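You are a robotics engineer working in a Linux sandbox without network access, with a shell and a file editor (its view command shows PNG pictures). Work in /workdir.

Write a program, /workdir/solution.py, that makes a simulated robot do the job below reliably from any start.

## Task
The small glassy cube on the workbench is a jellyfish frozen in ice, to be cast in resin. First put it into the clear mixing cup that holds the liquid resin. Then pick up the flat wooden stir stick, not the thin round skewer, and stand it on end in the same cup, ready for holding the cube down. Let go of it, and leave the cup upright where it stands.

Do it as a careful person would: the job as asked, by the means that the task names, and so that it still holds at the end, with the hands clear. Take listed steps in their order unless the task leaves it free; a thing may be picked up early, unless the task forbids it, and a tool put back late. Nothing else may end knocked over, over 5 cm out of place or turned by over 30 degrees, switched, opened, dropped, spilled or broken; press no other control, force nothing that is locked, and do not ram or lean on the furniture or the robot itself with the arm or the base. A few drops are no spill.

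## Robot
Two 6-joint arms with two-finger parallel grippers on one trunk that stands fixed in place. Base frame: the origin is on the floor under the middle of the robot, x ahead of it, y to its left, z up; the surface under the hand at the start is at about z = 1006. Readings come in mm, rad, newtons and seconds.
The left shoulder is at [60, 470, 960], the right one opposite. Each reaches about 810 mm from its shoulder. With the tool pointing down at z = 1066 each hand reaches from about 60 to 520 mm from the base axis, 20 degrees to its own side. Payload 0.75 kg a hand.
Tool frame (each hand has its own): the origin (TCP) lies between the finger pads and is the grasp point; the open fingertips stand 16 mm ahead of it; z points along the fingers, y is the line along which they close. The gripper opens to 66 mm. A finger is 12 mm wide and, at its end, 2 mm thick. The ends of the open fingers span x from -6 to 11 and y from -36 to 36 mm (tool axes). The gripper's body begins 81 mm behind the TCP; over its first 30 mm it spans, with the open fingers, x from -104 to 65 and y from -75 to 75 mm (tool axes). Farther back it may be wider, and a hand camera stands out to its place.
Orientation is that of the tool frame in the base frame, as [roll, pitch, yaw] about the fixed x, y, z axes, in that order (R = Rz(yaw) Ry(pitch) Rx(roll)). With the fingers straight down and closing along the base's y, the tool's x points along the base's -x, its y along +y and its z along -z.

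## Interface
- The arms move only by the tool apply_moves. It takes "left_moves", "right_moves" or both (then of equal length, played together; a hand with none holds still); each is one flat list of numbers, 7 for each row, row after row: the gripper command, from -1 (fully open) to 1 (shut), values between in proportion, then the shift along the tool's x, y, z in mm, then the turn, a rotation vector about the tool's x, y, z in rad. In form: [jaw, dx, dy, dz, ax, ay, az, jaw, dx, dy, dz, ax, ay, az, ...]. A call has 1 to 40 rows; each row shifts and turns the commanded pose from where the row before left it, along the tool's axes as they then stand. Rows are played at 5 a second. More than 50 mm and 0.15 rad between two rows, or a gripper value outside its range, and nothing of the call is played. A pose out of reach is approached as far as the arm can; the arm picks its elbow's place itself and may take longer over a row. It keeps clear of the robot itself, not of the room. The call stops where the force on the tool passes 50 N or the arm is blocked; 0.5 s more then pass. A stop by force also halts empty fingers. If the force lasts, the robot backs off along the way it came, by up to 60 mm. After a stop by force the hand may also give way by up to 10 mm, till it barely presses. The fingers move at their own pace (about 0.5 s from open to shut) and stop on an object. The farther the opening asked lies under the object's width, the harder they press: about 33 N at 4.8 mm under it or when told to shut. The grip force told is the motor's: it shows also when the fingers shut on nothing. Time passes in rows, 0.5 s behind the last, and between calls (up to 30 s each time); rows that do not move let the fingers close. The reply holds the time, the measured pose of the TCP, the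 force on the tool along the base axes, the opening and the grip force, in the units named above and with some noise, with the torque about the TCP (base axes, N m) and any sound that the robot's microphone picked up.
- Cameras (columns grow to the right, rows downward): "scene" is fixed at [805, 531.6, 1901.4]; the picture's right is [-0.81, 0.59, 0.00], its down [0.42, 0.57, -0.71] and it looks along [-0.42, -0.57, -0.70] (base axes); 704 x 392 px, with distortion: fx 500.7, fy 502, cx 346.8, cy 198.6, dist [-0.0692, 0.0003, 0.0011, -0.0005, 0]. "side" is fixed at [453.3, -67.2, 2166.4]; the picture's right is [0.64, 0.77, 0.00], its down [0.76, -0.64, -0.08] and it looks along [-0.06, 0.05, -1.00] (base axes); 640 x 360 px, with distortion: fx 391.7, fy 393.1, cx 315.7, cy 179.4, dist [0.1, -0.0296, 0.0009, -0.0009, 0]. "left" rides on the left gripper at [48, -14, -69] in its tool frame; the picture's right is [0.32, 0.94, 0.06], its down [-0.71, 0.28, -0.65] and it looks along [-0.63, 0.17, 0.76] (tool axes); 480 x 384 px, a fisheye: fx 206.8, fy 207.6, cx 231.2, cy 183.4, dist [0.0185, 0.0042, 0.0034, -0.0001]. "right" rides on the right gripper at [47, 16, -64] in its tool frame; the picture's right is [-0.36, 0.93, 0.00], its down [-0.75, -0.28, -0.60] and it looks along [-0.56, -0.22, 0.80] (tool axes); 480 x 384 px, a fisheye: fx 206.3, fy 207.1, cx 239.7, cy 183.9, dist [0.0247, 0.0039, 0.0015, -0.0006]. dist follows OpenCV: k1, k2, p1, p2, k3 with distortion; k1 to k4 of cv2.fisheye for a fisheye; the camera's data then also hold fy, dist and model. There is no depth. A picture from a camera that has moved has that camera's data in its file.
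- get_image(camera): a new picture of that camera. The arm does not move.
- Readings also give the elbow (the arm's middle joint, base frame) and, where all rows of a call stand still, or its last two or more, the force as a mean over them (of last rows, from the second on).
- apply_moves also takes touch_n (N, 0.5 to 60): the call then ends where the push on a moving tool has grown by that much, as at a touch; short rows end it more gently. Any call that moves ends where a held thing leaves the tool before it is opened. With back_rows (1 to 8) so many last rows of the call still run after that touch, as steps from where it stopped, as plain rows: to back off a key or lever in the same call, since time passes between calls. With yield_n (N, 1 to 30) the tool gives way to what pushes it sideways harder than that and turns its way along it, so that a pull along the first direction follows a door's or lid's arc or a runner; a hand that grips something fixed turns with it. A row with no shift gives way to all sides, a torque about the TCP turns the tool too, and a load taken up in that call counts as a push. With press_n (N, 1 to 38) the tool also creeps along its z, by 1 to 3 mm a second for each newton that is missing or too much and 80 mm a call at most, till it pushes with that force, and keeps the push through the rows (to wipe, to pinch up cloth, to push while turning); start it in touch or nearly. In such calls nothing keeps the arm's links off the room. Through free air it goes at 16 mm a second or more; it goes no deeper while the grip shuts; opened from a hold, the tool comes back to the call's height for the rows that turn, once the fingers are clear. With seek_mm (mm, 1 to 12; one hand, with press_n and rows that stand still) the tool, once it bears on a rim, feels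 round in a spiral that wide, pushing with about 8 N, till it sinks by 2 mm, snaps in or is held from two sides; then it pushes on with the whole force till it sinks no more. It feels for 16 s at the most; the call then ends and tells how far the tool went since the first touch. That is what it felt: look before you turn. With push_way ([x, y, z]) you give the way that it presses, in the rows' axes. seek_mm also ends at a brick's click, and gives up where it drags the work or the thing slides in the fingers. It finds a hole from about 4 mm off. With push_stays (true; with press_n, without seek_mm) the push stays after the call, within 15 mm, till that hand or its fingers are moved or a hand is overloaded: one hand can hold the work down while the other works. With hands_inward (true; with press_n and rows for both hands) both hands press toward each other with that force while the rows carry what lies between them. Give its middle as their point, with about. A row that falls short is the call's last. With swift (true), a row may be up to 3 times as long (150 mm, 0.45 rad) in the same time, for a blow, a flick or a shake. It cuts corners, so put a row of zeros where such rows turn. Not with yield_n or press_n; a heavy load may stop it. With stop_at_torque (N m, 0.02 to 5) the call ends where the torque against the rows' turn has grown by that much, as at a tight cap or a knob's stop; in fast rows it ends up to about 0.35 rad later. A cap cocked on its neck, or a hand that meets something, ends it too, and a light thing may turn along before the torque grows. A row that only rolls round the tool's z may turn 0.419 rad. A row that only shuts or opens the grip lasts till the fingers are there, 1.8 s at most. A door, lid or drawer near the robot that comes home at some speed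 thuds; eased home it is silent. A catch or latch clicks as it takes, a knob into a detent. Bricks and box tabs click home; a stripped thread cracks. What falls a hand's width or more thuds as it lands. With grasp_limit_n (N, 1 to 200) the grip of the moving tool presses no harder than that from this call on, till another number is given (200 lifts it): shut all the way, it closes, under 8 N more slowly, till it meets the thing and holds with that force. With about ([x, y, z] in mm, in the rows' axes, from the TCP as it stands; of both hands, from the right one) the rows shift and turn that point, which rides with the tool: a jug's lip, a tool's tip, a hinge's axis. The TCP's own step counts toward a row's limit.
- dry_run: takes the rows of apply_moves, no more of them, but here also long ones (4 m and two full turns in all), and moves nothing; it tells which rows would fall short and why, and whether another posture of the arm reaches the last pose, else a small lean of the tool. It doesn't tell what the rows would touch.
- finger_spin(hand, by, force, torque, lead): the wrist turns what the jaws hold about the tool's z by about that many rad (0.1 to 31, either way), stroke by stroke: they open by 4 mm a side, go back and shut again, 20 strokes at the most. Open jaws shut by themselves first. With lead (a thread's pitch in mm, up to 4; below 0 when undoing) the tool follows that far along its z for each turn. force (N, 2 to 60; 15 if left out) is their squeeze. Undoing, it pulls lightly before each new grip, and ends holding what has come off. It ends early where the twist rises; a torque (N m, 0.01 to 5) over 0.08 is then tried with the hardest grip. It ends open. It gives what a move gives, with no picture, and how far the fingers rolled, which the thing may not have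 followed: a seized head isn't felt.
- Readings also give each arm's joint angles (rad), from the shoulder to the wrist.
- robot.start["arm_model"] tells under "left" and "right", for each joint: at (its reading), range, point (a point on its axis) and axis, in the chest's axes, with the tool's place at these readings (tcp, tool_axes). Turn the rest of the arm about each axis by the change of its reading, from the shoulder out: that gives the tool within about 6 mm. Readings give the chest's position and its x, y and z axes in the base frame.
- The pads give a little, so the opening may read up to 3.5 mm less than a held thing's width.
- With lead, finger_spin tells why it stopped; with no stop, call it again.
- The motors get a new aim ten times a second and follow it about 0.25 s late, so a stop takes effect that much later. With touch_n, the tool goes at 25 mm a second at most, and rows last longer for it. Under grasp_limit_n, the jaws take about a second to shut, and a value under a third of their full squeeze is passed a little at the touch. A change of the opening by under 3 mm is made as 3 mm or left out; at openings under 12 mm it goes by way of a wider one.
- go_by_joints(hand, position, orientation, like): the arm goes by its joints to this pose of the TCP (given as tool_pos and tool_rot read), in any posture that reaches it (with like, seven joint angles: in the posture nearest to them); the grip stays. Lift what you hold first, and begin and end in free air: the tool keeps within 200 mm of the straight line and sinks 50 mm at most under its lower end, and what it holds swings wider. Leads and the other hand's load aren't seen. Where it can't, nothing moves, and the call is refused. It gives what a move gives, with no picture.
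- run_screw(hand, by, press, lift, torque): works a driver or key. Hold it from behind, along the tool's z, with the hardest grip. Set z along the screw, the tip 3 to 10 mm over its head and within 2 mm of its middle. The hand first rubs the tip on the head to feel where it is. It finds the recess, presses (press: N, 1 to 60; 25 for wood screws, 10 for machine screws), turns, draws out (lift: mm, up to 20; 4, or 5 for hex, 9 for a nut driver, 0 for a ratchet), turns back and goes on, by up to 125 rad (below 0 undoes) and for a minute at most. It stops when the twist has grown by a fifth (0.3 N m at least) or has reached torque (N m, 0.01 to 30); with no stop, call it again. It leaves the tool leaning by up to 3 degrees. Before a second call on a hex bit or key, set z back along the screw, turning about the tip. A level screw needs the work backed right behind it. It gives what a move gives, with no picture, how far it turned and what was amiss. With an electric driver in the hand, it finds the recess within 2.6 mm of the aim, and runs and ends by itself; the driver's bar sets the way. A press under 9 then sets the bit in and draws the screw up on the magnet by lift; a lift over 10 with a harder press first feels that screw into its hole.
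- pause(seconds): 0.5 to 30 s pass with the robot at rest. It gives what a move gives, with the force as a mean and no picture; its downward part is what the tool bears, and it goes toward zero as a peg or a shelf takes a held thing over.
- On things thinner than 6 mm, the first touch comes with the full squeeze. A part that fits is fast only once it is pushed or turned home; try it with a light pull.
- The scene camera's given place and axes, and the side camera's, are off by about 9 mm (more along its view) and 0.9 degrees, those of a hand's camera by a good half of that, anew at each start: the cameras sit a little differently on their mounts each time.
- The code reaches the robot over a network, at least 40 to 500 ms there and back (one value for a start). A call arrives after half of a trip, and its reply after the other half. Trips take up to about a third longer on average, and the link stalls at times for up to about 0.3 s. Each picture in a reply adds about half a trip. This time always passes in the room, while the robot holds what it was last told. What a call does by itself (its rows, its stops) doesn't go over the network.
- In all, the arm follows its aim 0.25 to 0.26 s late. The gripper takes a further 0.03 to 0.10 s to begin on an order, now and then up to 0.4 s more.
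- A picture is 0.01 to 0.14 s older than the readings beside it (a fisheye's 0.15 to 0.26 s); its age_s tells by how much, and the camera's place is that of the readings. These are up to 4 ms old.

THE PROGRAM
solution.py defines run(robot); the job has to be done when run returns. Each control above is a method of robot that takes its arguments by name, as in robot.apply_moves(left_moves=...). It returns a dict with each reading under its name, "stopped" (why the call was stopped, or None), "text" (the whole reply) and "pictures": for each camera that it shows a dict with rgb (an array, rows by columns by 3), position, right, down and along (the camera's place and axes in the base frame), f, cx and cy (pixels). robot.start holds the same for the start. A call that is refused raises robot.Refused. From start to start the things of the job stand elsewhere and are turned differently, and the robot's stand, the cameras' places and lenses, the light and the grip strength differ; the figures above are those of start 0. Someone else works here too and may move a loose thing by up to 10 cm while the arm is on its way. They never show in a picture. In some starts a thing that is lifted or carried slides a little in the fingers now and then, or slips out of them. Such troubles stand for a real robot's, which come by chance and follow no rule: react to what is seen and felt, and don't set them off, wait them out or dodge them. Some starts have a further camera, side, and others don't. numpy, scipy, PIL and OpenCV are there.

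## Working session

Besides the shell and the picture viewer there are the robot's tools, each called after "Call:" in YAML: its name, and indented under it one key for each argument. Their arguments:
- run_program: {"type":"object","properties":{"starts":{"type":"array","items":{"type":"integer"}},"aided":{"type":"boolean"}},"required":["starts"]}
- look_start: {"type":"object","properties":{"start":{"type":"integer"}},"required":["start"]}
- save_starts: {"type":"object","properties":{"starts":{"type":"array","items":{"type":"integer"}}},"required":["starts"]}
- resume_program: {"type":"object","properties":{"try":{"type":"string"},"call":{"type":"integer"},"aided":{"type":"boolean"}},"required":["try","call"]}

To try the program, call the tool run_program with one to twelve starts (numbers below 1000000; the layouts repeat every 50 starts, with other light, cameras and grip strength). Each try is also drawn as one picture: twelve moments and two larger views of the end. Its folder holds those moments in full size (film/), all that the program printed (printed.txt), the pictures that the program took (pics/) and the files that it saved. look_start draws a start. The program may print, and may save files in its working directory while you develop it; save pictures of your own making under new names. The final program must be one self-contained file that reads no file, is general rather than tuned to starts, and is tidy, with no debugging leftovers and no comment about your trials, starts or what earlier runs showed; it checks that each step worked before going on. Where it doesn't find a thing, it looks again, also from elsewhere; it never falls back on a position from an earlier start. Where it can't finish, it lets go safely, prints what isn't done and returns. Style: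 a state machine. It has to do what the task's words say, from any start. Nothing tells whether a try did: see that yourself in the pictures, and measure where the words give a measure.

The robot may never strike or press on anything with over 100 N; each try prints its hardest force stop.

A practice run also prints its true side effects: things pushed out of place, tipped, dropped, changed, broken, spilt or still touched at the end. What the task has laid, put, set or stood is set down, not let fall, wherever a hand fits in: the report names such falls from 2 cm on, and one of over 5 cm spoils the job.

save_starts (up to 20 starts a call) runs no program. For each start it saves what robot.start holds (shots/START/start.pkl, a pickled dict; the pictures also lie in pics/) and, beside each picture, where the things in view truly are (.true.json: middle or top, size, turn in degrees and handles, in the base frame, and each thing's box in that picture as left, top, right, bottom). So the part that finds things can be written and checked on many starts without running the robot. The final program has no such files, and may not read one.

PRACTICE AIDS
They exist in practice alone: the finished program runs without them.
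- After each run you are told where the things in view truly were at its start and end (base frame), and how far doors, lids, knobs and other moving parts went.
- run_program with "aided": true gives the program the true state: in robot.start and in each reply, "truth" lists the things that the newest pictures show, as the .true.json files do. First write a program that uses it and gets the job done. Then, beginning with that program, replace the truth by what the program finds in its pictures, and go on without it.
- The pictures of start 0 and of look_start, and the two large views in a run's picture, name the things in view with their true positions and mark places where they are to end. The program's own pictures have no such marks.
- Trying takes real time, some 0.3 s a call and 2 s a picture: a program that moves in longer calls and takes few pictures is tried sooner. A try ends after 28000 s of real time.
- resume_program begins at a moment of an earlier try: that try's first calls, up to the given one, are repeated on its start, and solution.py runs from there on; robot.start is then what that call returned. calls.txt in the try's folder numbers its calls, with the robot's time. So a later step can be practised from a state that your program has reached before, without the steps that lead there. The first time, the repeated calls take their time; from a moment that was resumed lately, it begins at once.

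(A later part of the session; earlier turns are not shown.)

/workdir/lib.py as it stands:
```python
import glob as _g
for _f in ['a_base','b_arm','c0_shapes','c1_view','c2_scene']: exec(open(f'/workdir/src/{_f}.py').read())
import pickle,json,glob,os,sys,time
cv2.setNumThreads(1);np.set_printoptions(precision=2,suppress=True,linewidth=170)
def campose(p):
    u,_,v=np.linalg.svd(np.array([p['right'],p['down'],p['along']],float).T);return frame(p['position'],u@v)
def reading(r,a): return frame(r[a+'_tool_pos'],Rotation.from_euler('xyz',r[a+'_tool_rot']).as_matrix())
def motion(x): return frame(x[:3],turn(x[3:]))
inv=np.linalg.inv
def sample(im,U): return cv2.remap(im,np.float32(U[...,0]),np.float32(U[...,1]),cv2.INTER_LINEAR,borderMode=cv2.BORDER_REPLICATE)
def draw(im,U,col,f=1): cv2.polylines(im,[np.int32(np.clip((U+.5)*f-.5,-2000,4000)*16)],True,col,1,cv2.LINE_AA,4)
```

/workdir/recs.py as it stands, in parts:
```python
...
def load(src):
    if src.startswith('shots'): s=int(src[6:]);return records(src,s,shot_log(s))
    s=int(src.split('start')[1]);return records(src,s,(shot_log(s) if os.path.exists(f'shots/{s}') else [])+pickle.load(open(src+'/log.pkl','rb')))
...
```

```bash
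cd /workdir && cat label.py train.py net.py vnet.py herr2.py herr3.py env.sh
```

```text
"""Targets and weights (half resolution) for one record."""
from recs import *
from net import CH,level_of
IX={n:i for i,n in enumerate(CH)};_R={}
def rays(lens):
    k=tuple(lens.focal)+tuple(lens.centre)
    if k not in _R:
        if len(_R)>8: _R.clear()
        w,h=lens.extent//2;U=np.stack(np.meshgrid(np.arange(w),np.arange(h)),-1).reshape(-1,2)*2+.5;q=(U-lens.centre)/lens.focal
        def mk(q):
            if not lens.fisheye: return unit(np.c_[q,np.ones(len(q))])
            a=np.linalg.norm(q,axis=1)+1e-9;return np.c_[q*(np.sin(a)/a)[:,None],np.cos(a)]
        for _ in range(9): q=q+.8*(U-lens.project(1000*mk(q)))/lens.focal
        _R[k]=mk(q).reshape(h,w,3).astype('f4')
    return _R[k]
def hit_planes(D,N,b):
    """first hit of rays from the origin with {N x<=b}"""
    lo=np.zeros(D.shape[:2],'f4');hi=np.full(D.shape[:2],1e6,'f4')
    for n,c in zip(np.float32(N),np.float32(b)):
        d=D@n+np.float32(1e-9);t=c/d;lo=np.maximum(lo,np.where(d<0,t,0));hi=np.minimum(hi,np.where(d>0,t,np.float32(1e6)))
    return np.where(lo<hi,lo,np.float32(1e6))
def hit_box(D,T,lo,hi):
    N=np.r_[T[:3,:3].T,-T[:3,:3].T];return hit_planes(D,N,np.r_[hi,-np.array(lo)]+N@T[:3,3])
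def hit_hull(D,P):
    from scipy.spatial import ConvexHull
    E=np.unique(ConvexHull(P).equations.round(4),axis=0);return hit_planes(D,E[:,:3],-E[:,3])
def hit_capsule(D,a,b,r):
    a=np.float32(a);v=np.float32(b-a);dv=D@v;da=D@a;s=np.clip((da*dv-a@v)/(v@v-dv*dv+1e-3),0,1);t=da+s*dv
    d2=a@a+2*s*(a@v)+s*s*(v@v)-t*t;return np.where((d2<r*r)&(t>r),t,np.float32(1e6))
def fill(U,shape,grow=1):
    """anti-aliased polygon, grown by `grow` full-resolution px"""
    h,w=shape;out=np.zeros((h,w),'f4');V=(np.clip(U,-3000,3000)+.5)/2
    x0,y0=np.maximum(np.floor(V.min(0))-3,0).astype(int);x1,y1=np.minimum(np.ceil(V.max(0))+3,[w,h]).astype(int)
    if x1<=x0 or y1<=y0: return out
    m=np.zeros(((y1-y0)*8,(x1-x0)*8),'u1');cv2.fillPoly(m,[np.int32(np.round(((V-[x0,y0])*8-.5)*16))],255,cv2.LINE_8,4)
    if grow: m=cv2.dilate(m,np.uint8(np.hypot(*np.mgrid[-4:5,-4:5])<=4*grow-.3))
    out[y0:y1,x0:x1]=cv2.resize(cv2.blur(m,(9,9)),(x1-x0,y1-y0),interpolation=cv2.INTER_AREA)/255;return out
def sil(lens,P,shape,grow=1):
    if unit(P)[:,2].max()<(.1 if lens.fisheye else .6): return np.zeros(shape,'f4')
    Q=lens.outline(P,1.)@P
    if len(Q)>=160:
        ax=unit(unit(Q).mean(0));A=np.r_[Q,P];r=unit(np.array([ax[2],0,-ax[0]]));u=unit(A);fl=u@np.c_[r,np.cross(ax,r)]/np.maximum(u@ax,.02)[:,None]
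        if(u@ax).min()>.05:
            hv=cv2.convexHull(np.float32(100*fl[len(Q):]),returnPoints=False).ravel()+len(Q);k=np.r_[:len(Q),hv];f=fl[k]-fl[k].mean(0);Q=A[k[np.argsort(np.arctan2(f[:,1],f[:,0]))]]
    return fill(lens.project(Q),shape,grow)
def dist_out(m): return 2*np.minimum(cv2.distanceTransform(np.uint8(m<.5),cv2.DIST_L2,3),1e4)
def grow(m,px): return dist_out(m.astype('f4'))<=px
def edge(m): return np.maximum(dist_out(m),dist_out(1-m))
def finger_parts(w,s):
    P=finger_wedge(0,1);E=P[:4]+(P[4:]-P[:4])*np.array([1.82,1.33,1.82,1.33])[:,None]
    K=np.array([[x,20.25+10*np.cos(t),-47.5+10*np.sin(t)] for x in(-24,24) for t in np.arange(12)*np.pi/6]);B=np.array([[x,y,z] for x in(-17,20.4) for y in(8,26.4) for z in(-55,-85)])
    return [(Q+[0,w/2,0])*[1,s,1] for Q in(np.r_[P,E],K,B)]
def robot_core(D,C,h,own):
    T=C@h['pose'];w=h['opening']/2;p=lambda x:transform(C,x);wrist=transform(T,np.array([0,0,-200.]))
    d=[hit_capsule(D,p(h['shoulder']),p(h['elbow']),35),hit_box(D,T,(-25,-73,-103),(25,73,-80))]
    if not own: d+=[hit_capsule(D,p(h['elbow']),wrist,45),hit_capsule(D,wrist,transform(T,np.array([0,0,-110.])),40),hit_box(D,T,(-104,-21,-140),(30,21,-97))]
    if not own: d+=[hit_box(D,T,(-14,lo,-78),(17,hi,-40)) for lo,hi in((w+10,w+27),(-w-27,-w-10))]
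    if not own: d+=[hit_box(D,T,(-15,lo,-50),(18,hi,16)) for lo,hi in((w,w+20),(-w-20,-w))]
    return np.min(d,0)<1e5
def robot_depth(D,C,h,own):
    T=C@h['pose'];w=h['opening']/2;p=lambda x:transform(C,x);wrist=transform(T,np.array([0,0,-200.]))
    d=[hit_capsule(D,p(h['shoulder']),p(h['elbow']),55),hit_capsule(D,p(h['shoulder']),p(h['shoulder']-[0,0,50]),85),hit_box(D,T,(-38,-88,-112),(38,88,-70))]
    if not own: d+=[hit_capsule(D,p(h['elbow']),wrist,65),hit_capsule(D,wrist,transform(T,np.array([0,0,-110.])),58),hit_box(D,T,(-115,-35,-150),(72,35,-85)),hit_box(D,T,(25,-35,-90),(72,35,-50))]
    if not own: d+=[hit_box(D,T,(-30,lo,-100),(30,hi,22)) for lo,hi in((w-5,w+40),(-w-40,-w+5))]
    return np.min(d,0)
def labels(r,pic=None):
    pic=pic or picture(r);lens=Lens(pic);D=rays(lens);sh=D.shape[:2];C=inv(r['pose']);f=lens.focal[0];rough=r['band'][0]>0
    Y=np.zeros(sh+(8,),'f4');W=np.ones(sh+(8,),'f4');small=cv2.resize(pic['rgb'],sh[::-1],interpolation=cv2.INTER_AREA).astype('f4');lev=level_of(pic['rgb']);g=small.mean(2)/lev
    depth=np.min([robot_depth(D,C,h,a==r['cam']) for a,h in r['hands'].items()],0);hull=depth<1e5
    dark=np.clip((.6-g)/.15+.5,0,1)*(small.max(2)-small.min(2)<.25*small.max(2)+14);hid=hull*dark;sure=np.any([robot_core(D,C,h,a==r['cam']) for a,h in r['hands'].items()],0);wh=np.where(hull,np.where((hid>.1)&~sure|(hid<.9)&sure&(g<.75),0,.2),1).astype('f4');core=np.zeros(sh,'f4');border=np.zeros(sh,bool)
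    if r['cam'] in r['hands']:
        h=r['hands'][r['cam']];T=C@h['pose'];ang=np.arccos(np.clip(D[...,2],-1,1));top=np.zeros(sh,bool);top[:sh[0]//2]=1
        B=np.int32(ang*200);m=np.bincount(B[top],g[top],400)/np.maximum(np.bincount(B[top],minlength=400),1);k=200+np.argmax((m[198:358]+m[197:357]-m[201:361]-m[202:362])*(m[203:363]<.1)*(m[203:363]>0))
        if m[k+3]<.1: border=B>=k
        tips=np.zeros(sh,bool)
        for s in(-1,1):
            P=finger_wedge(h['opening'],s)
            for k,Q in enumerate(finger_parts(h['opening'],s)):
                Q=transform(T,Q);m=sil(lens,Q,sh);core=np.maximum(core,m);depth=np.minimum(depth,np.where(m>.3,50,1e6) if k else cv2.erode(hit_hull(D,Q),np.ones((3,3))))
            tips|=grow(sil(lens,transform(T,np.r_[P[:4],P[:4]+(P[4:]-P[:4])*.7]),sh),10)
        if r['own']:
            hid=np.where(tips,core,np.maximum(hid,core));wh[core>.5]=.25;wh[edge(core)<5]*=.3;wh[tips]=1
        else:
            near=edge(core)<28;hid=np.where(near,dark,np.maximum(hid,core));wh[near]=.03;depth[near]=50;core=core*~near
        hid[border]=1;wh[border]=.3;depth[border]=0;wh[edge(border.astype('f4'))<4]*=.2
    S={};Z={}
    for n,t in r['things'].items():
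        T=C@t['pose'];c=T[:3,3]
        if t['known']: S[n]=sil(lens,transform(T,SHAPES[n]*t['size']),sh);Z[n]=np.minimum(cv2.erode(hit_box(D,T,-t['size']/2,t['size']/2),np.ones((5,5))),np.linalg.norm(c)+120)
        else: S[n]=np.float32(D@unit(c)>np.sqrt(max(1-((t['size'].max()*(.8 if n!='stick' else .53))/np.linalg.norm(c))**2,0)));Z[n]=np.linalg.norm(c)+60
    for n in('cube','stick','cup','mouth','tin'):
        b='cup' if n=='mouth' else n;i=IX[n]
        if b not in r['things']: W[...,i]=0;continue
        t=r['things'][b];T=C@t['pose'];d=np.linalg.norm(T[:3,3]);m=S[b] if n==b else sil(lens,transform(T,SHAPES[n]*t['size']),sh)
        bd=t.get('band',r['band']);band=f*(bd[0]+bd[1]/max(d-t['size'].max()/3,60))
        if n=='cube' and t['place']=='cup':
            a=np.arccos(np.clip(D@unit(T[:3,3]),-1,1));m=np.float32(a*f<f*13/d-band);Y[...,i]=m;W[...,i]=np.maximum(m*.5,(a*f>f*45/d+band))
        elif not t['known']: W[...,i]=~grow(m,band+3)
        else:
            Y[...,i]=m
            if n!='tin' and 'tin' in S: W[...,i]=np.where((S['tin']>.5)&(Z['tin']<Z[b])&grow(m,6),.2,1)
            if band: W[...,i]=np.where(edge(m)>band,1,.03+.03*m)
            if n in('cube','stick') and t['place']!='bench':
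                cu=r['things']['cup'];P=transform(t['pose'],SHAPES[n]*t['size']);low=P[P[:,2].argmin()]-cu['pose'][:3,3]
                if np.hypot(*low[:2])<55 and low[2]<.3*cu['size'][2]:
                    liquid=sil(lens,transform(C@cu['pose'],np.r_[ring(.4,-.5),ring(.48,.25)]*cu['size']),sh);W[...,i]*=np.where(grow(liquid,band+1),.0 if band else .03,1)
        if n==b and t['known'] and not band:
            front=(m>.1)&(Z[b]<depth-3);wh[front&(hid>.1)]=0
        W[...,i]*=np.where(grow((hid>.4)&(depth<Z[b]+3),2),np.where(grow(m,band+25),0,.3),1)
    Y[...,IX['hidden']]=hid;W[...,IX['hidden']]=wh
    # clutter footprints, 15 mm over the bench
    Dw=D@np.float32(r['pose'][:3,:3].T);tt=(r['bench']+15-r['pose'][2,3])/np.minimum(Dw[...,2],-1e-3);X=r['pose'][:2,3]+tt[...,None]*Dw[...,:2];seen=(Dw[...,2]<-.12)&(tt<1800)&(tt>0)
    G=np.zeros((500,800),'u1');gp=lambda p:np.int32(np.round([(p[...,1]+1000)/2.5,p[...,0]/2.5])).T
    names=[t['name'] for t in r['clutter']]
    if 'tongs' in names and names.count('spare mixing cup')==2 and 'blue dye bottle' in names:
        P=np.vstack([ring(120,0)+t['pose'][:3,3] for t in r['things'].values() if t['place']=='bench']+[ring(30+t['size'][0]/2,0)+t['centre'] for t in r['clutter'] if t['name'] in('tongs','sanding block','spare mixing cup','blue dye bottle','hard felt polishing block')])
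        cv2.fillConvexPoly(G,cv2.convexHull(gp(P)),1)
    zone=seen&(sample(G,np.stack([(X[...,1]+1000)/2.5,X[...,0]/2.5],-1))>0);low=np.zeros(sh,'f4');tall=low.copy();wl=np.ones(sh,'f4')
    for t in r['clutter']:
        n=t['name'];a=np.array(t['size'])/2
        if n.endswith('cap') or 'skewer' in n or np.linalg.norm(np.array(t['centre'][:2])-[450,0])>900: continue
        L=(X-t['centre'][:2])@turn(np.radians(t['yaw'])*UP)[:2,:2]
        e=np.hypot(L[...,0],L[...,1])-a[0] if any(k in n for k in('cup','bottle','beaker')) else np.maximum(abs(L[...,0])-a[0],abs(L[...,1])-a[1])
        if n=='tongs':
            box=seen&(e<14+14*np.hypot(Dw[...,0],Dw[...,1])/np.maximum(-Dw[...,2],.1))
            if box.any():
                q=np.log((small[...,0]+6)/(small[...,1]+6));red=box&(q-np.percentile(q[box],25)>.42)
                hinge=box&(e<4)&(g<.55)&grow(red,4)
                k=int(np.clip(f*12/np.median(tt[box]),1,15))|1;m=cv2.morphologyEx(np.uint8(red|hinge),cv2.MORPH_CLOSE,cv2.getStructuringElement(cv2.MORPH_ELLIPSE,(k,k)))>0
                low=np.maximum(low,m);wl[seen&(e<3)&~m]=.1
        elif a[2]>20: tall=np.maximum(tall,seen&(e<0))
        else: low=np.maximum(low,seen&(e<0))
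        zone|=seen&(e<12)
    for n,m,w in(('low',low,wl),('tall',tall,1)):
        w=w*(zone&~grow((hid>.4)&(depth<tt),3))
        for b,t in r['things'].items():
            if b=='tin' or t['place']!='bench' or b=='cube': w=w*np.where(S[b]>.5,np.where(grow(m,6),0,1),1)
        if rough: w=w*0
        Y[...,IX[n]]=m;W[...,IX[n]]=w
    return np.uint8(Y*255+.5),np.uint8(W*255+.5)
COL=np.array([[255,255,0],[0,255,0],[255,0,0],[255,0,255],[0,165,255],[255,255,255],[0,0,255],[0,255,255]])
def overlay(rgb,Y,W=None,f=1):
    im=cv2.resize(np.uint8(255*(rgb[...,::-1]/255)**.75),None,fx=f,fy=f,interpolation=cv2.INTER_CUBIC if f>1 else cv2.INTER_AREA)
    for i in range(8):
        for A,th,k in((W,.02,.35),(Y,.5,1)):
            if A is None: continue
            m=cv2.resize(np.float32(A[...,i]),im.shape[1::-1])>th;e=m&~(cv2.erode(np.uint8(m),cv2.getStructuringElement(cv2.MORPH_CROSS,(3,3)))>0);im[e]=k*COL[i]+(1-k)*im[e]
    return im
def pack(r):
    pic=picture(r);Y,W=labels(r,pic);spots=[]
    for i in range(8):
        m=(Y[...,i]>128)&(W[...,i]>100)
        if i==5: m=(Y[...,i]>60)&(Y[...,i]<200)&(W[...,i]==255)
        if m.sum()>3: p=np.argwhere(m)[:,::-1]*2;spots.append((i,p[np.random.randint(len(p),size=12)]))
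    return dict(jpg=r['pic']['jpg'],lab=zlib.compress(np.stack([Y[...,:4],Y[...,4:],W[...,:4],W[...,4:]]).tobytes(),3),shape=Y.shape[:2],spots=spots,level=level_of(pic['rgb']),rough=r['band'][0]>0,**{k:r[k] for k in('src','start','i','cam','tag')})
if __name__=='__main__':
    from mont import mont
    R=load(sys.argv[1]);ims=[];t0=time.time()
    for i in map(int,sys.argv[2].split(',')):
        p=picture(R[i]);Y,W=labels(R[i],p);ims.append(overlay(p['rgb'],Y/255,W/255,700/p['rgb'].shape[1] if R[i]['cam'][0]=='s' else 1.02))
    print(time.time()-t0);cv2.imwrite('v/a.png',mont(ims,2))
"""python train.py OUT STEPS LR [INIT]"""
from lib import *
import net,multiprocessing as mp
out,steps,lr=sys.argv[1],int(sys.argv[2]),float(sys.argv[3]);S=224;B=5;ZOOM=float(os.environ.get('ZOOM',1.6));HOLD=eval(os.environ.get('HOLD','()'))
D=[d for f in sorted(glob.glob('data/*.pkl')) for d in pickle.load(open(f,'rb')) if d['start']%50 not in HOLD]
import collections
cnt=collections.Counter((d['src'],d['cam'],d['tag'] if d['cam'][0]!='s' else '') for d in D)
pw=np.array([(2.2 if d['cam'][0]=='s' else 1)*(.6 if d['rough'] else 1)/cnt[d['src'],d['cam'],d['tag'] if d['cam'][0]!='s' else '']**.3 for d in D]);pw=np.cumsum(pw/pw.sum())
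P=pickle.load(open(sys.argv[4],'rb')) if len(sys.argv)>4 else net.init(np.random.default_rng(0))
N=sum(p.size for p in P);sh=lambda n:np.frombuffer(mp.RawArray('f',n),'f4')
def views(buf):
    o=np.cumsum([0]+[p.size for p in P]);return [buf[a:b].reshape(p.shape) for a,b,p in zip(o,o[1:],P)]
buf=sh(N);buf[:]=np.concatenate([p.ravel() for p in P]);P=views(buf);GB=[sh(N),sh(N)];G=[views(g) for g in GB];bar=mp.Barrier(2)
CW=np.float32([2,2,1,1.3,.7,.6,.5,.5]);SP=np.array([1.3,1.5,.6,.8,.4,.6,.5,.5])
def crop(rng):
    d=D[min(np.searchsorted(pw,rng.random()),len(D)-1)];h,w=d['shape'];im=cv2.imdecode(d['jpg'],1);L=np.frombuffer(zlib.decompress(d['lab']),'u1').reshape(4,h,w,4)
    z=np.exp(rng.uniform(np.log(.75),np.log(ZOOM if d['cam'][0]=='s' else 1.3))) if rng.random()<.7 else rng.uniform(.92,1.08)
    if d['spots'] and rng.random()<.8:
        p=SP[[i for i,_ in d['spots']]];c=d['spots'][rng.choice(len(p),p=p/p.sum())][1][rng.integers(12)]+rng.uniform(-70,70,2)/z
    else: c=rng.uniform([50,50],[2*w-50,2*h-50])
    a=rng.uniform(-np.pi,np.pi) if rng.random()<.6 else rng.normal(0,.3);plain=rng.random()<.15
    if plain: z=1;a=np.pi/2*rng.integers(4)*(rng.random()<.5);c=np.round(c/2)*2-.5
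    A=np.array([[np.cos(a),-np.sin(a)],[np.sin(a),np.cos(a)]])*[rng.choice([-1,1]),1]/z
    if not plain: A=A+rng.normal(0,.025,(2,2))
    t=c-A@np.full(2,(S-1)/2);fl=cv2.INTER_LINEAR|cv2.WARP_INVERSE_MAP
    x=cv2.warpAffine(im,np.c_[A,t],(S,S),flags=fl).astype('f4');M=np.c_[A,(t+A@[.5,.5]-.5)/2];L=[cv2.warpAffine(l,M,(S//2,S//2),flags=fl) for l in L]
    Y=np.concatenate(L[:2],2).astype('f4')/255;W=np.concatenate(L[2:],2).astype('f4')/255
    u=rng.random()
    if u<.25: x=cv2.GaussianBlur(x,(0,0),rng.uniform(.4,1.))
    elif u<.5: x=cv2.addWeighted(x,1.7,cv2.GaussianBlur(x,(0,0),1),-.7,0)
    if rng.random()<.6: n=NOISE[rng.integers(len(NOISE)-x.size):][:x.size].reshape(x.shape);x+=np.float32(rng.uniform(0,4))*n
    s=np.exp(rng.normal(0,.18));C=(s*np.eye(3)+(1-s)/3+rng.normal(0,.015,(3,3)))*np.exp(rng.normal(0,.05,(3,1))+rng.normal(0,.2))/d['level']
    x=cv2.log(np.maximum(cv2.transform(x,np.float32(C)),0)+np.float32(.2*np.exp(rng.normal(0,.12))))*np.float32(1.5*np.exp(rng.normal(0,.13)))
    return x,Y,W
NOISE=np.random.default_rng(1).normal(size=2000000).astype('f4')
def ortho(X):
    X=X/(np.linalg.norm(X)+1e-12)
    for _ in range(5): A=X.T@X;X=X@(3.4445*np.eye(len(A),dtype='f4')-4.775*A+2.0315*A@A)
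    return X
def work(k):
    rng=np.random.default_rng();mine=[i for i in range(len(P)) if(i//2)%2==k];M={i:0*P[i] for i in mine};V={i:0*P[i] for i in mine};t0=time.time();st=np.zeros((3,8));gn=None
    for it in range(steps):
        GB[k][:]=0
        for b in range(B):
            x,Y,W=crop(rng);tp=[];z=net.forward(P,x,tp);p=1/(1+np.exp(-np.clip(z,-16,16)));e=(p-Y)*W
            near=cv2.blur(cv2.dilate(np.minimum(Y,1-Y),None),(7,7));dz=e*(.35+3*near)*(CW/(S*S/40));g=net.backward(P,tp,dz)
            n=np.sqrt(sum(float((a*a).sum()) for a in g));gn=n if gn is None else .99*gn+.01*min(n,3*gn)
            for a,c in zip(G[k],g): a+=c*np.float32(min(1,3*gn/(n+1e-9)))
            if b==0: st+=np.array([np.ones(Y.size//8,'f4')@q.reshape(-1,8) for q in(np.minimum(p,Y)*W,np.maximum(p,Y)*W,e*e)])
        bar.wait();r=lr*min(1,(it+1)/150,(1-it/steps)/.6+.01)
        for i in mine:
            g=G[0][i]+G[1][i]
            if g.ndim==2 and i<len(P)-2: M[i]=.93*M[i]+g;P[i]*=np.float32(1-r*.03);P[i]-=np.float32(r)*ortho(g+.93*M[i])
            else: M[i]=.9*M[i]+.1*g;V[i]=.99*V[i]+.01*g*g;P[i]-=np.float32(r*.15)*M[i]/(np.sqrt(V[i]/(1-.99**(it+1)))+1e-9)
        bar.wait()
        if k==0 and((it+1)%(steps//20)==0 or it==steps-1):
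            print(it+1,int(time.time()-t0),'IoU',(100*st[0]/st[1]).round(1),'sq',(st[2]/(steps//20)).round(1),flush=True);st*=0;pickle.dump([p.copy() for p in P],open(out,'wb'))
print(len(D),'pictures',N,'weights',flush=True);q=mp.Process(target=work,args=(1,),daemon=True);q.start();work(0)
"""numpy U-Net: forward/backward on one picture."""
import numpy as np,cv2
from numpy.lib.stride_tricks import as_strided
from scipy.linalg.blas import sgemm
CH=("cube","stick","cup","mouth","tin","hidden","low","tall")
WIDTHS=(32,32,48,48,48)
def shapes(W=WIDTHS):
    S=[];c=12
    for w in W: S+=[(c,w),(w,w)];c=w
    S+=[(W[i],W[i-1]) for i in range(len(W)-2,0,-1)]
    return S+[(W[0],W[0]),(W[0],len(CH))]
def init(rng,W=WIDTHS):
    P=[];S=shapes(W)
    for k,(a,b) in enumerate(S):
        g=.5 if(k%2==1 and k<2*len(W)) else .2 if k==len(S)-1 else .8 if k>=2*len(W) else 1
        P+=[(rng.normal(size=(9*a,b))*g*np.sqrt(2/9/a)).astype('f4'),np.zeros(b,'f4')]
    P[-1]-=3.5
    return P
def pad(x):
    h,w,c=x.shape;p=np.zeros((h+3,w+2,c),'f4');p[1:h+1,1:-1]=x;return p.reshape(-1,c)
def conv_p(p,h,w,W,b=None):
    c=p.shape[1];n=h*(w+2);y=np.empty((n,W.shape[-1]),'f4');y[:]=0 if b is None else b;W=W.reshape(9,c,-1)
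    step=max(128,900000//(c*W.shape[2]))
    for s in range(0,n,step):
        e=min(n,s+step);yt=y[s:e].T
        for k in range(9):
            o=k//3*(w+2)+k%3;sgemm(1.,W[k].T,p[s+o:e+o].T,1.,yt,0,0,1)
    return y.reshape(h,w+2,-1)[:,:w]
def conv_b(p,dy,W,need=True):
    h,w,co=dy.shape;c=p.shape[1];q=pad(dy);n=h*(w+2);d=q[w+3:w+3+n];dW=np.zeros((9,c,co),'f4')
    step=max(128,900000//(c*co))
    for s in range(0,n,step):
        e=min(n,s+step);dt=d[s:e].T
        for k in range(9):
            o=k//3*(w+2)+k%3;sgemm(1.,dt,p[s+o:e+o].T,1.,dW[k].T,0,1,1)
    db=np.ones(n,'f4')@d
    dx=conv_p(q,h,w,np.ascontiguousarray(W.reshape(9,c,co)[::-1].transpose(0,2,1))) if need else None
    return dx,dW.reshape(9*c,co),db
def rs(x,f): return cv2.resize(x,None,fx=f,fy=f,interpolation=cv2.INTER_LINEAR)
def up_b(d):
    for _ in range(2):
        e,o=d[0::2],d[1::2];r=.75*(e+o);r[1:]+=.25*o[:-1];r[:-1]+=.25*e[1:];r[0]+=.25*e[0];r[-1]+=.25*o[-1];d=r.transpose(1,0,2)
    return d
def s2d(x):
    h,w,_=x.shape;return x.reshape(h//2,2,w//2,6).transpose(0,2,1,3).reshape(h//2,w//2,12)
def forward(P,x,tape=None):
    k=0;L=(len(P)//2)//3
    def cv(x,relu=True):
        nonlocal k
        p=pad(x);y=conv_p(p,*x.shape[:2],P[2*k],P[2*k+1]);k+=1
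        y=np.maximum(y,0) if relu else np.ascontiguousarray(y)
        if tape is not None: tape.append((p,y>0 if relu else None))
        return y
    x=s2d(x);sk=[]
    for l in range(L):
        x=cv(rs(x,.5) if l else x);x=x+cv(x);sk.append(x)
    for s in sk[-2::-1]: x=cv(rs(x,2)+s)
    return cv(x,False)
def backward(P,tape,d):
    G=[None]*len(P);k=len(tape);L=k//3
    def bk(d):
        nonlocal k
        k-=1;p,m=tape[k]
        dx,G[2*k],G[2*k+1]=conv_b(p,d if m is None else d*m,P[2*k],k>0);return dx
    d=bk(d);sk=[]
    for l in range(L-1): d=bk(d);sk.append(d);d=up_b(d)
    for l in range(L-1,-1,-1):
        d=bk(d+bk(d))
        if l:
            s=np.ascontiguousarray(sk[l-1]);h,w,c=d.shape;s.reshape(h,2,w,2,c)[:]+=(.25*d)[:,None,:,None];d=s
    return G
def level_of(rgb): return max(float(np.percentile(rgb[::4,::4],80)),20.)
def predict(P,rgb):
    h,w,_=rgb.shape;x=np.pad(rgb,((0,-h%32),(0,-w%32),(0,0))).astype('f4')
    z=forward(P,np.log(x/level_of(rgb)+np.float32(.2))*np.float32(1.5))
    return 1/(1+np.exp(-np.clip(z[:h//2,:w//2],-30,30)))
if __name__=='__main__':
    import time
    cv2.setNumThreads(1);rng=np.random.default_rng(0)
    for W in[(16,32,48,48,48),(24,32,48,48,48),(32,32,48,48,48)]:
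        P=init(rng,W);x=rng.normal(size=(256,256,3)).astype('f4');t0=time.time()
        for i in range(20): tp=[];z=forward(P,x,tp)
        t1=time.time();d=rng.normal(size=z.shape).astype('f4')
        for i in range(20): G=backward(P,tp,d)
        print(W,sum(p.size for p in P),(t1-t0)/20,(time.time()-t1)/20,z.std())
    for k in(0,7,16,22):
        v=G[k]/np.linalg.norm(G[k]);e=2e-3;Q=list(P);Q[k]=P[k]+e*v;a=(forward(Q,x)*d).sum(dtype='f8');Q[k]=P[k]-e*v;print(k,(a-(forward(Q,x)*d).sum(dtype='f8'))/2/e,(G[k]*v).sum())
"""python vnet.py NET|lab SRC i,j,k [scale]"""
from relabel import *
from mont import mont
def show(items,P=None,f=.73,cols=4,out='v/a.png'):
    ims=[]
    for r in items:
        p=picture(r);Y=net.predict(P,p['rgb']) if P else (lambda Y,W:Y/255*(W>0))(*labels(r,p));rgb=p['rgb']
        if r['cam'][0]=='s':
            u=Lens(p).project(transform(inv(r['pose']),np.mean([t['pose'][:3,3] for t in r['things'].values()],0)[None]))[0];x=int(np.clip(u[0]-240,0,rgb.shape[1]-480))//2;rgb=rgb[:384,2*x:2*x+480];Y=Y[:192,x:x+240]
        ims.append(overlay(rgb,Y,None,f))
    cv2.imwrite(out,mont(ims,cols,[f"{r['start']}:{r['i']} {r['tag']}" for r in items]))
if __name__=='__main__':
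    R=(fitted if sys.argv[1]=='lab' else load)(sys.argv[2]);f=float(sys.argv[4]) if len(sys.argv)>4 else 1
    show([R[int(i)] for i in sys.argv[3].split(',')],None if sys.argv[1]=='lab' else pickle.load(open(sys.argv[1],'rb')),f,int(3.01/f))
from herr import *
import herr
sd[:]=[1.2,1.2,1.2,.006,.006,.006]
M['joint']=lambda o:o.J*[.017,.013,.015,.04,.022,.022]
M['play']=lambda o:o.J*np.tanh(o.tau/.05)*.005
M['toolT']=lambda o:blk(o.T[:3,:3])[:,:3]*3
def links(o):
    a=ARM[o.r['cam']];A,P,T=axes(a,o.q);return np.r_[np.array([unit(P[2]-P[1]),unit(P[3]-P[2]),T[:3,2]]).T*3,np.zeros((3,3))]
M['len']=links
def tilts(o):
    A,P,T=axes(ARM[o.r['cam']],o.q);B=np.array([np.cross(A[0],A[1]),[1,0,0],[0,1,0],np.cross(A[2],A[3]),np.cross(A[3],A[4]),np.cross(A[4],A[5])]);Q=P[[0,0,0,2,3,3]];return np.c_[np.cross(B,T[:3,3]-Q),B].T*.007
M['tilt']=tilts
for ks in(['joint'],['joint','shift'],['joint','len'],['joint','toolT'],['joint','shift','toolT'],['joint','shift','len'],['joint','shift','play'],['joint','shift','tilt'],['joint','shift','gain'],['joint','shift','sin'],['joint','shift','sag'],['joint','shift','len','tilt','play']): test(ks)
X=test(['joint','shift','len'],1);print(np.corrcoef(X.T).round(1))
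# how the leftover changes between consecutive looks
D=[]
for g,x in zip(G,X):
    res=[o.e-np.hstack([M[k](o) for k in['joint','shift','len']])@x for o in g]
    for a,b,u,v in zip(g,g[1:],res,res[1:]): D.append([np.linalg.norm(a.q-b.q),*(u-v)])
D=np.array(D)
for lo,hi in zip([0,.05,.15,.3,.6,1.2,2.4],[.05,.15,.3,.6,1.2,2.4,9]): m=(D[:,0]>=lo)&(D[:,0]<hi);print(lo,m.sum(),np.percentile(abs(D[m,1:]),[68,97],axis=0).ravel()*([1,1,1,57,57,57]*2))
from herr import *
sd[:]=[1.2,1.2,1.2,.006,.006,.006];js=np.array([.014,.008,.009,.045,.022,.03])
def Jat(a,q):
    A,P,T=axes(ARM[a],q);return np.c_[np.cross(A,T[:3,3]-P),0*A].T
M['toolT']=lambda o:blk(o.T[:3,:3])[:,:3]*1.5
for name,ref in dict(none=None,start=lambda a:ARM[a].reading,work=lambda a:frame([480,ARM[a].side*150,1050],tool_axes(-ARM[a].side*.65,.5)),down=lambda a:frame([430,ARM[a].side*200,1000],tool_axes(-ARM[a].side*.6,0))).items():
    J0={a:Jat(a,ARM[a].inverse(ref(a))[0]) if ref else 0 for a in ARM};M['joint']=lambda o:(o.J-J0[o.r['cam']])*js;M['shift']=lambda o:np.eye(6)[:,:3]*4;print(name);test(['joint','shift','toolT'],1)
export OPENBLAS_NUM_THREADS=1 MALLOC_MMAP_THRESHOLD_=100000000 MALLOC_TRIM_THRESHOLD_=200000000
```

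```bash
cd /workdir && cat herr.py && tail -3 train2.log && ls runs | head -80 && cat runs/013_start*/out.txt | head -60; . ./env.sh; python - <<'E'
import pickle
st=pickle.load(open('shots/0/start.pkl','rb'))
print(st.keys());print(st['arm_model']);print({k:v for k,v in st['pictures']['left'].items() if k!='rgb'})
E
```

```text
from lib import *
from types import SimpleNamespace as NS
st=pickle.load(open('shots/0/start.pkl','rb'));ARM={a:Arm(NS(start=st),a) for a in('left','right')}
def axes(arm,q):
    R=turn(q[0]*UP);y=R[:,1];F=R@turn([0,q[1]+q[2],0]);G=F@turn(q[3]*UP);T=arm.forward(q);e=arm.elbow(q);w=e+arm.links[1]*F[:,2]
    return np.array([UP,y,y,F[:,2],G[:,1],T[:3,2]]),np.array([arm.shoulder,arm.shoulder,e,w,w,w]),T
G=[]
for f in sorted(glob.glob('fits/runs*')):
    R=pickle.load(open(f,'rb'))
    for a,arm in ARM.items():
        g=[]
        for r in R:
            h=r['hands'][a]
            if r['cam']!=a or not r['own'] or np.sqrt(np.diag(h['cov'])[:3]).max()>1.6: continue
            H=reading(r['read'],a);q=arm.inverse(H)[0];A,Pn,T=axes(arm,q);J=np.c_[np.cross(A,T[:3,3]-Pn),A].T
            ms=[(.5*(Pn[1]+Pn[2]),1.,1),(.5*(Pn[2]+Pn[3]),1.,2),(Pn[3],.5,2),(Pn[3]+70*T[:3,2],.9,5)]
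            tau=np.array([sum(m*9.81e-3*np.cross(c-Pn[j],-UP)@A[j] for c,m,k in ms if j<=k) for j in range(6)])
            fr=J.T@np.r_[np.array(r['read'][a+'_wrist_force'])*1e-3,r['read'][a+'_moment']]
            g.append(NS(e=h['error'],cov=h['cov'],J=J,T=T,tau=tau,q=q,fr=fr,r=r))
        if len(g)>8: G.append(g)
def blk(R): return linalg.block_diag(R,R)
def cross(v): return np.cross(np.eye(3),v)
M={'const':lambda o:np.diag([6,6,6,.03,.03,.03]),'joint':lambda o:o.J*.02,'tool':lambda o:blk(o.T[:3,:3])*[3,3,3,.02,.02,.02],'toolS':lambda o:blk(o.T[:3,:3])*[.7,.7,.7,.004,.004,.004],'sag':lambda o:o.J*o.tau*[0,.003,.003,.02,.02,0],'gain':lambda o:o.J*o.q*.01,
'sin':lambda o:np.c_[o.J*np.sin(o.q),o.J*np.cos(o.q)]*.007,'fr':lambda o:o.J*np.tanh(o.fr/[1,1,1,.1,.1,.1])*.003,'base':lambda o:np.r_[-cross(o.T[:3,3]-ARM[o.r['cam']].shoulder),np.eye(3)]*.01,'shift':lambda o:np.eye(6)[:,:3]*8}
sd=np.array([1,1,1,.003,.003,.003])
def test(ks,verbose=0):
    E=[];X=[];ll=0
    for g in G:
        A=np.vstack([np.hstack([M[k](o) for k in ks])/sd[:,None] for o in g]);b=np.concatenate([o.e/sd for o in g]);N=A.T@A+np.eye(A.shape[1]);x=np.linalg.solve(N,A.T@b);E.append((b-A@x).reshape(-1,6)*sd);X.append(x);ll+=b@(b-A@x)+np.linalg.slogdet(N)[1]
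    E=np.vstack(E);print(ks,1.48*np.median(abs(E),0)*[1,1,1,57,57,57],(ll/len(E)).round(2))
    if verbose: print('   mean',np.mean(X,0),'\n   sd',np.std(X,0))
    return np.array(X)
if __name__=='__main__':
    E=np.array([o.e for g in G for o in g]);print(len(G),len(E),E.mean(0)*[1,1,1,57,57,57],E.std(0)*[1,1,1,57,57,57])
    for ks in(['const'],['tool'],['joint'],['const','tool'],['joint','tool'],['joint','const'],['joint','tool','sag'],['joint','const','tool'],['joint','const','tool','sag'],['joint','const','tool','gain'],['joint','const','tool','fr'],['joint','const','tool','sin']): test(ks)
    test(['joint','const','tool','sag','gain','fr'],1)
3000 356 IoU [65.4 63.8 71.  61.3 67.3 64.  57.2 27.5] sq [ 31.6  29.7  80.4  76.9  39.6 118.1  50.2  37.3]
3600 425 IoU [69.7 64.8 68.8 60.8 64.9 64.8 60.5 29.3] sq [ 31.1  24.5 103.1  85.6  49.  110.   48.5  41.8]
4200 489 IoU [66.6 64.8 71.3 63.8 64.1 65.4 60.8 27.7] sq [ 38.1  25.5  95.   77.4  44.9 102.5  42.7  41.1]
003_start0
004_start11
004_start27
005_start27
006_start27
007_start20
008_start10
008_start21
009_start58
009_start63
010_start113
010_start73
010_start78
010_start80
010_start82
010_start84
011_start0
011_start1
011_start10
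011_start11
011_start2
011_start23
011_start3
011_start4
011_start5
011_start6
011_start7
011_start9
012_start12
012_start14
012_start15
012_start16
012_start17
012_start18
012_start19
012_start20
012_start21
012_start22
012_start57
012_start61
013_start24
013_start25
013_start26
013_start27
013_start28
013_start29
013_start30
013_start31
013_start33
013_start34
013_start61
013_start72
014_start33
015_start33
cube right tilt 48.0
  at [-0.3  0.1  0.5] [-3.3, -6.8, -7.9]
  shut 5.399999999999999 0.9999999999999997 [-0.2, -1.4, -1.0]
   cube [ 7.8 -1.8 14.7] 47.3
   cube [ 8.2 -1.3 15.1] 47.3
   cube [ 5.3 -3.6 13.7] 47.3
   cube [ 5.5 -3.8 12.7] 47.3
   in 46 68.0 [ 3.  2. 34.] 46
stick right tilt 16.0
  at [0.7 0.3 2.5] [3.5, -0.6, 12.8]
  shut 9.0 2.0000000000000027 [12.4, 0.4, 12.6]
   stick pitch 17.4 yaw 1.9 len 74.0 22.0
   stick pitch 17.8 yaw 0.8 len 72.0 22.0
   stick pitch 18.6 yaw 5.5 len 72.0 21.9
   stick pitch 19.9 yaw 6.3 len 76.0 21.9
   in 92 121.0 [-11.  -2.   8.] 5
   in 95 91.0 [-9. -2.  8.] 5
   in 95 8.0 [5. 5. 9.] 5
END stick lean 23.0 foot 8.0 cube [13.  5.  9.] tin moved [0. 0.] cup moved [0. 1.]
cube right tilt 25.0
  at [-0.5 -1.4 -2.5] [-8.6, -20.6, 1.1]
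  shut 5.800000000000004 -1.000000000000001 [1.2, 2.8, 1.0]
   cube [ 6.6 -1.8 14.6] 42.6
   cube [ 8.7 -0.7 20.3] 42.4
FAILED cube shuffled
{'name': 'jellyfish ice cube', 'centre': [345.0, -74.0, 826.0], 'size': [43.0, 43.0, 36.0], 'yaw': 2.0, 'tilt': 0, 'foot_top_z': [808.0, 844.0]}
cube right tilt 25.0
  at [ 0.1  0.  -0.9] [4.2, 2.4, 5.9]
  shut 5.599999999999994 -0.9999999999999998 [0.1, -1.0, 3.5]
   cube [ 5.9 -1.8 19. ] 42.4
   cube [ 5.7  0.  18.2] 42.4
   cube [ 8.1 -1.3 19.7] 42.4
   cube [ 7.8 -0.9 20.2] 42.4
   in 5 79.0 [ 3.  2. 40.] 5
stick right tilt 30.0
  at [-0.   0.3 -2.1] [-0.8, -5.9, 17.4]
  shut 9.0 -1.0000000000000018 [-0.2, -1.8, 13.0]
   stick pitch 26.8 yaw -4.3 len 70.0 19.6
   stick pitch 28.0 yaw -2.0 len 72.0 19.6
   stick pitch 31.9 yaw 0.4 len 73.0 19.6
   stick pitch 33.3 yaw 4.5 len 74.0 19.6
   in 94 110.0 [ 3.  2. 16.] 9
   in 95 74.0 [ 5.  2. 16.] 9
   in 95 4.0 [ 3.  4. 16.] 9
END stick lean 25.0 foot 6.0 cube [12.  4. 17.] tin moved [0. 0.] cup moved [0. 0.]
cube left tilt 25.0
  at [0.3 0.6 0.1] [2.2, -2.9, 6.7]
  shut 5.299999999999997 3.0000000000000044 [0.9, -1.7, 4.3]
   cube [ 7.  -3.9 20.7] 43.4
   cube [ 6.7 -2.5 20.4] 43.4
   cube [ 8.1 -6.6 22.9] 43.4
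   cube [ 8.4 -5.7 22.7] 43.4
   in 32 120.0 [-6.  6. 87.] 32
stick right tilt 30.0
  at [-0.5 -0.6  3.2] [24.4, 21.5, 13.7]
  shut 4.900000000000006 0.0 [9.4, 7.5, 5.9]
   stick pitch 37.3 yaw 0.9 len 61.0 19.9
   stick pitch 39.2 yaw 0.9 len 60.0 19.9
   stick pitch 42.7 yaw -0.2 len 60.0 19.9
   stick pitch 42.3 yaw 0.5 len 60.0 19.9
dict_keys(['stopped', 'text', 't', 'left_tool_pos', 'left_tool_rot', 'left_wrist_force', 'left_moment', 'left_gripper_width', 'left_finger_force', 'left_joint angles', 'left_elbow', 'right_tool_pos', 'right_tool_rot', 'right_wrist_force', 'right_moment', 'right_gripper_width', 'right_finger_force', 'right_joint angles', 'right_elbow', 'chest position', 'chest axes', 'pictures', 'arm_model'])
{'left': {'at': [0.00017, -0.33632, 0.0, 1.58842, 0.00035, 1.89997, -0.00367], 'range': [[-3.05433, 3.05433], [-1.81514, 1.22173], [0.0, 0.0], [0.03491, 3.10669], [-3.05433, 3.05433], [-1.8326, 2.19911], [-3.05433, 3.05433]], 'point': [[60.0, 470.0, -48.0], [60.0, 470.0, 0.0], [60.0, 470.0, 0.0], [17.2, 470.0, 302.8], [207.1, 470.0, 365.5], [302.1, 470.0, 396.9], [301.0, 470.0, 292.1]], 'axis': [[0.0, 0.0, -1.0], [0.0001, 1.0, 0.0], [0.0, 0.0, 0.0], [0.0001, 1.0, 0.0], [-0.9496, 0.0001, -0.3135], [0.0002, 1.0, -0.0003], [0.0104, 0.0003, 0.9999]], 'slides': [False, False, False, False, False, False, False], 'tcp': [300.1, 469.9, 197.1], 'tool_axes': [[-1.0, 0.003, 0.0096], [0.003, 1.0, -0.0003], [-0.0096, -0.0003, -1.0]]}, 'right': {'at': [0.00105, -0.33685, 0.0, 1.58685, -0.0014, 1.90049, -0.00297], 'range': [[-3.05433, 3.05433], [-1.81514, 1.22173], [0.0, 0.0], [0.03491, 3.10669], [-3.05433, 3.05433], [-1.8326, 2.19911], [-3.05433, 3.05433]], 'point': [[60.0, -470.0, -48.1], [60.0, -470.0, 0.0], [60.0, -470.0, 0.0], [17.1, -470.0, 302.8], [206.9, -469.9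, 365.9], [301.8, -469.8, 397.4], [300.8, -469.9, 292.7]], 'axis': [[0.0, 0.0, 1.0], [-0.001, 1.0, 0.0], [0.0, 0.0, 0.0], [-0.001, 1.0, 0.0], [0.949, 0.0009, 0.3153], [-0.0005, 1.0, -0.0014], [-0.0089, -0.0014, -1.0]], 'slides': [False, False, False, False, False, False, False], 'tcp': [300.1, -470.0, 197.7], 'tool_axes': [[-1.0, -0.0026, 0.0082], [-0.0027, 1.0, -0.0013], [-0.0081, -0.0014, -1.0]]}}
{'position': array([ 252.2,  456. , 1227.5]), 'right': array([-0.3214,  0.9454, -0.0555]), 'down': array([0.7122, 0.2799, 0.6437]), 'along': array([ 0.6241,  0.1673, -0.7632]), 'f': 206.8, 'cx': 231.2, 'cy': 183.4, 'fy': 207.6, 'dist': array([ 0.0185,  0.0042,  0.0034, -0.0001]), 'model': 'fisheye', 'age_s': 0.255}
```

```bash
cd /workdir && ps aux | grep train.py | head; tail -2 train2.log
```

```text
agent     5690  0.0  0.0   4324  2660 ?        S    10:30   0:00 grep train.py
4200 489 IoU [66.6 64.8 71.3 63.8 64.1 65.4 60.8 27.7] sq [ 38.1  25.5  95.   77.4  44.9 102.5  42.7  41.1]
4800 552 IoU [68.1 66.6 69.6 66.8 66.2 65.1 58.7 26.8] sq [ 29.1  25.7 104.2  59.6  43.5 118.4  42.4  41.4]
```

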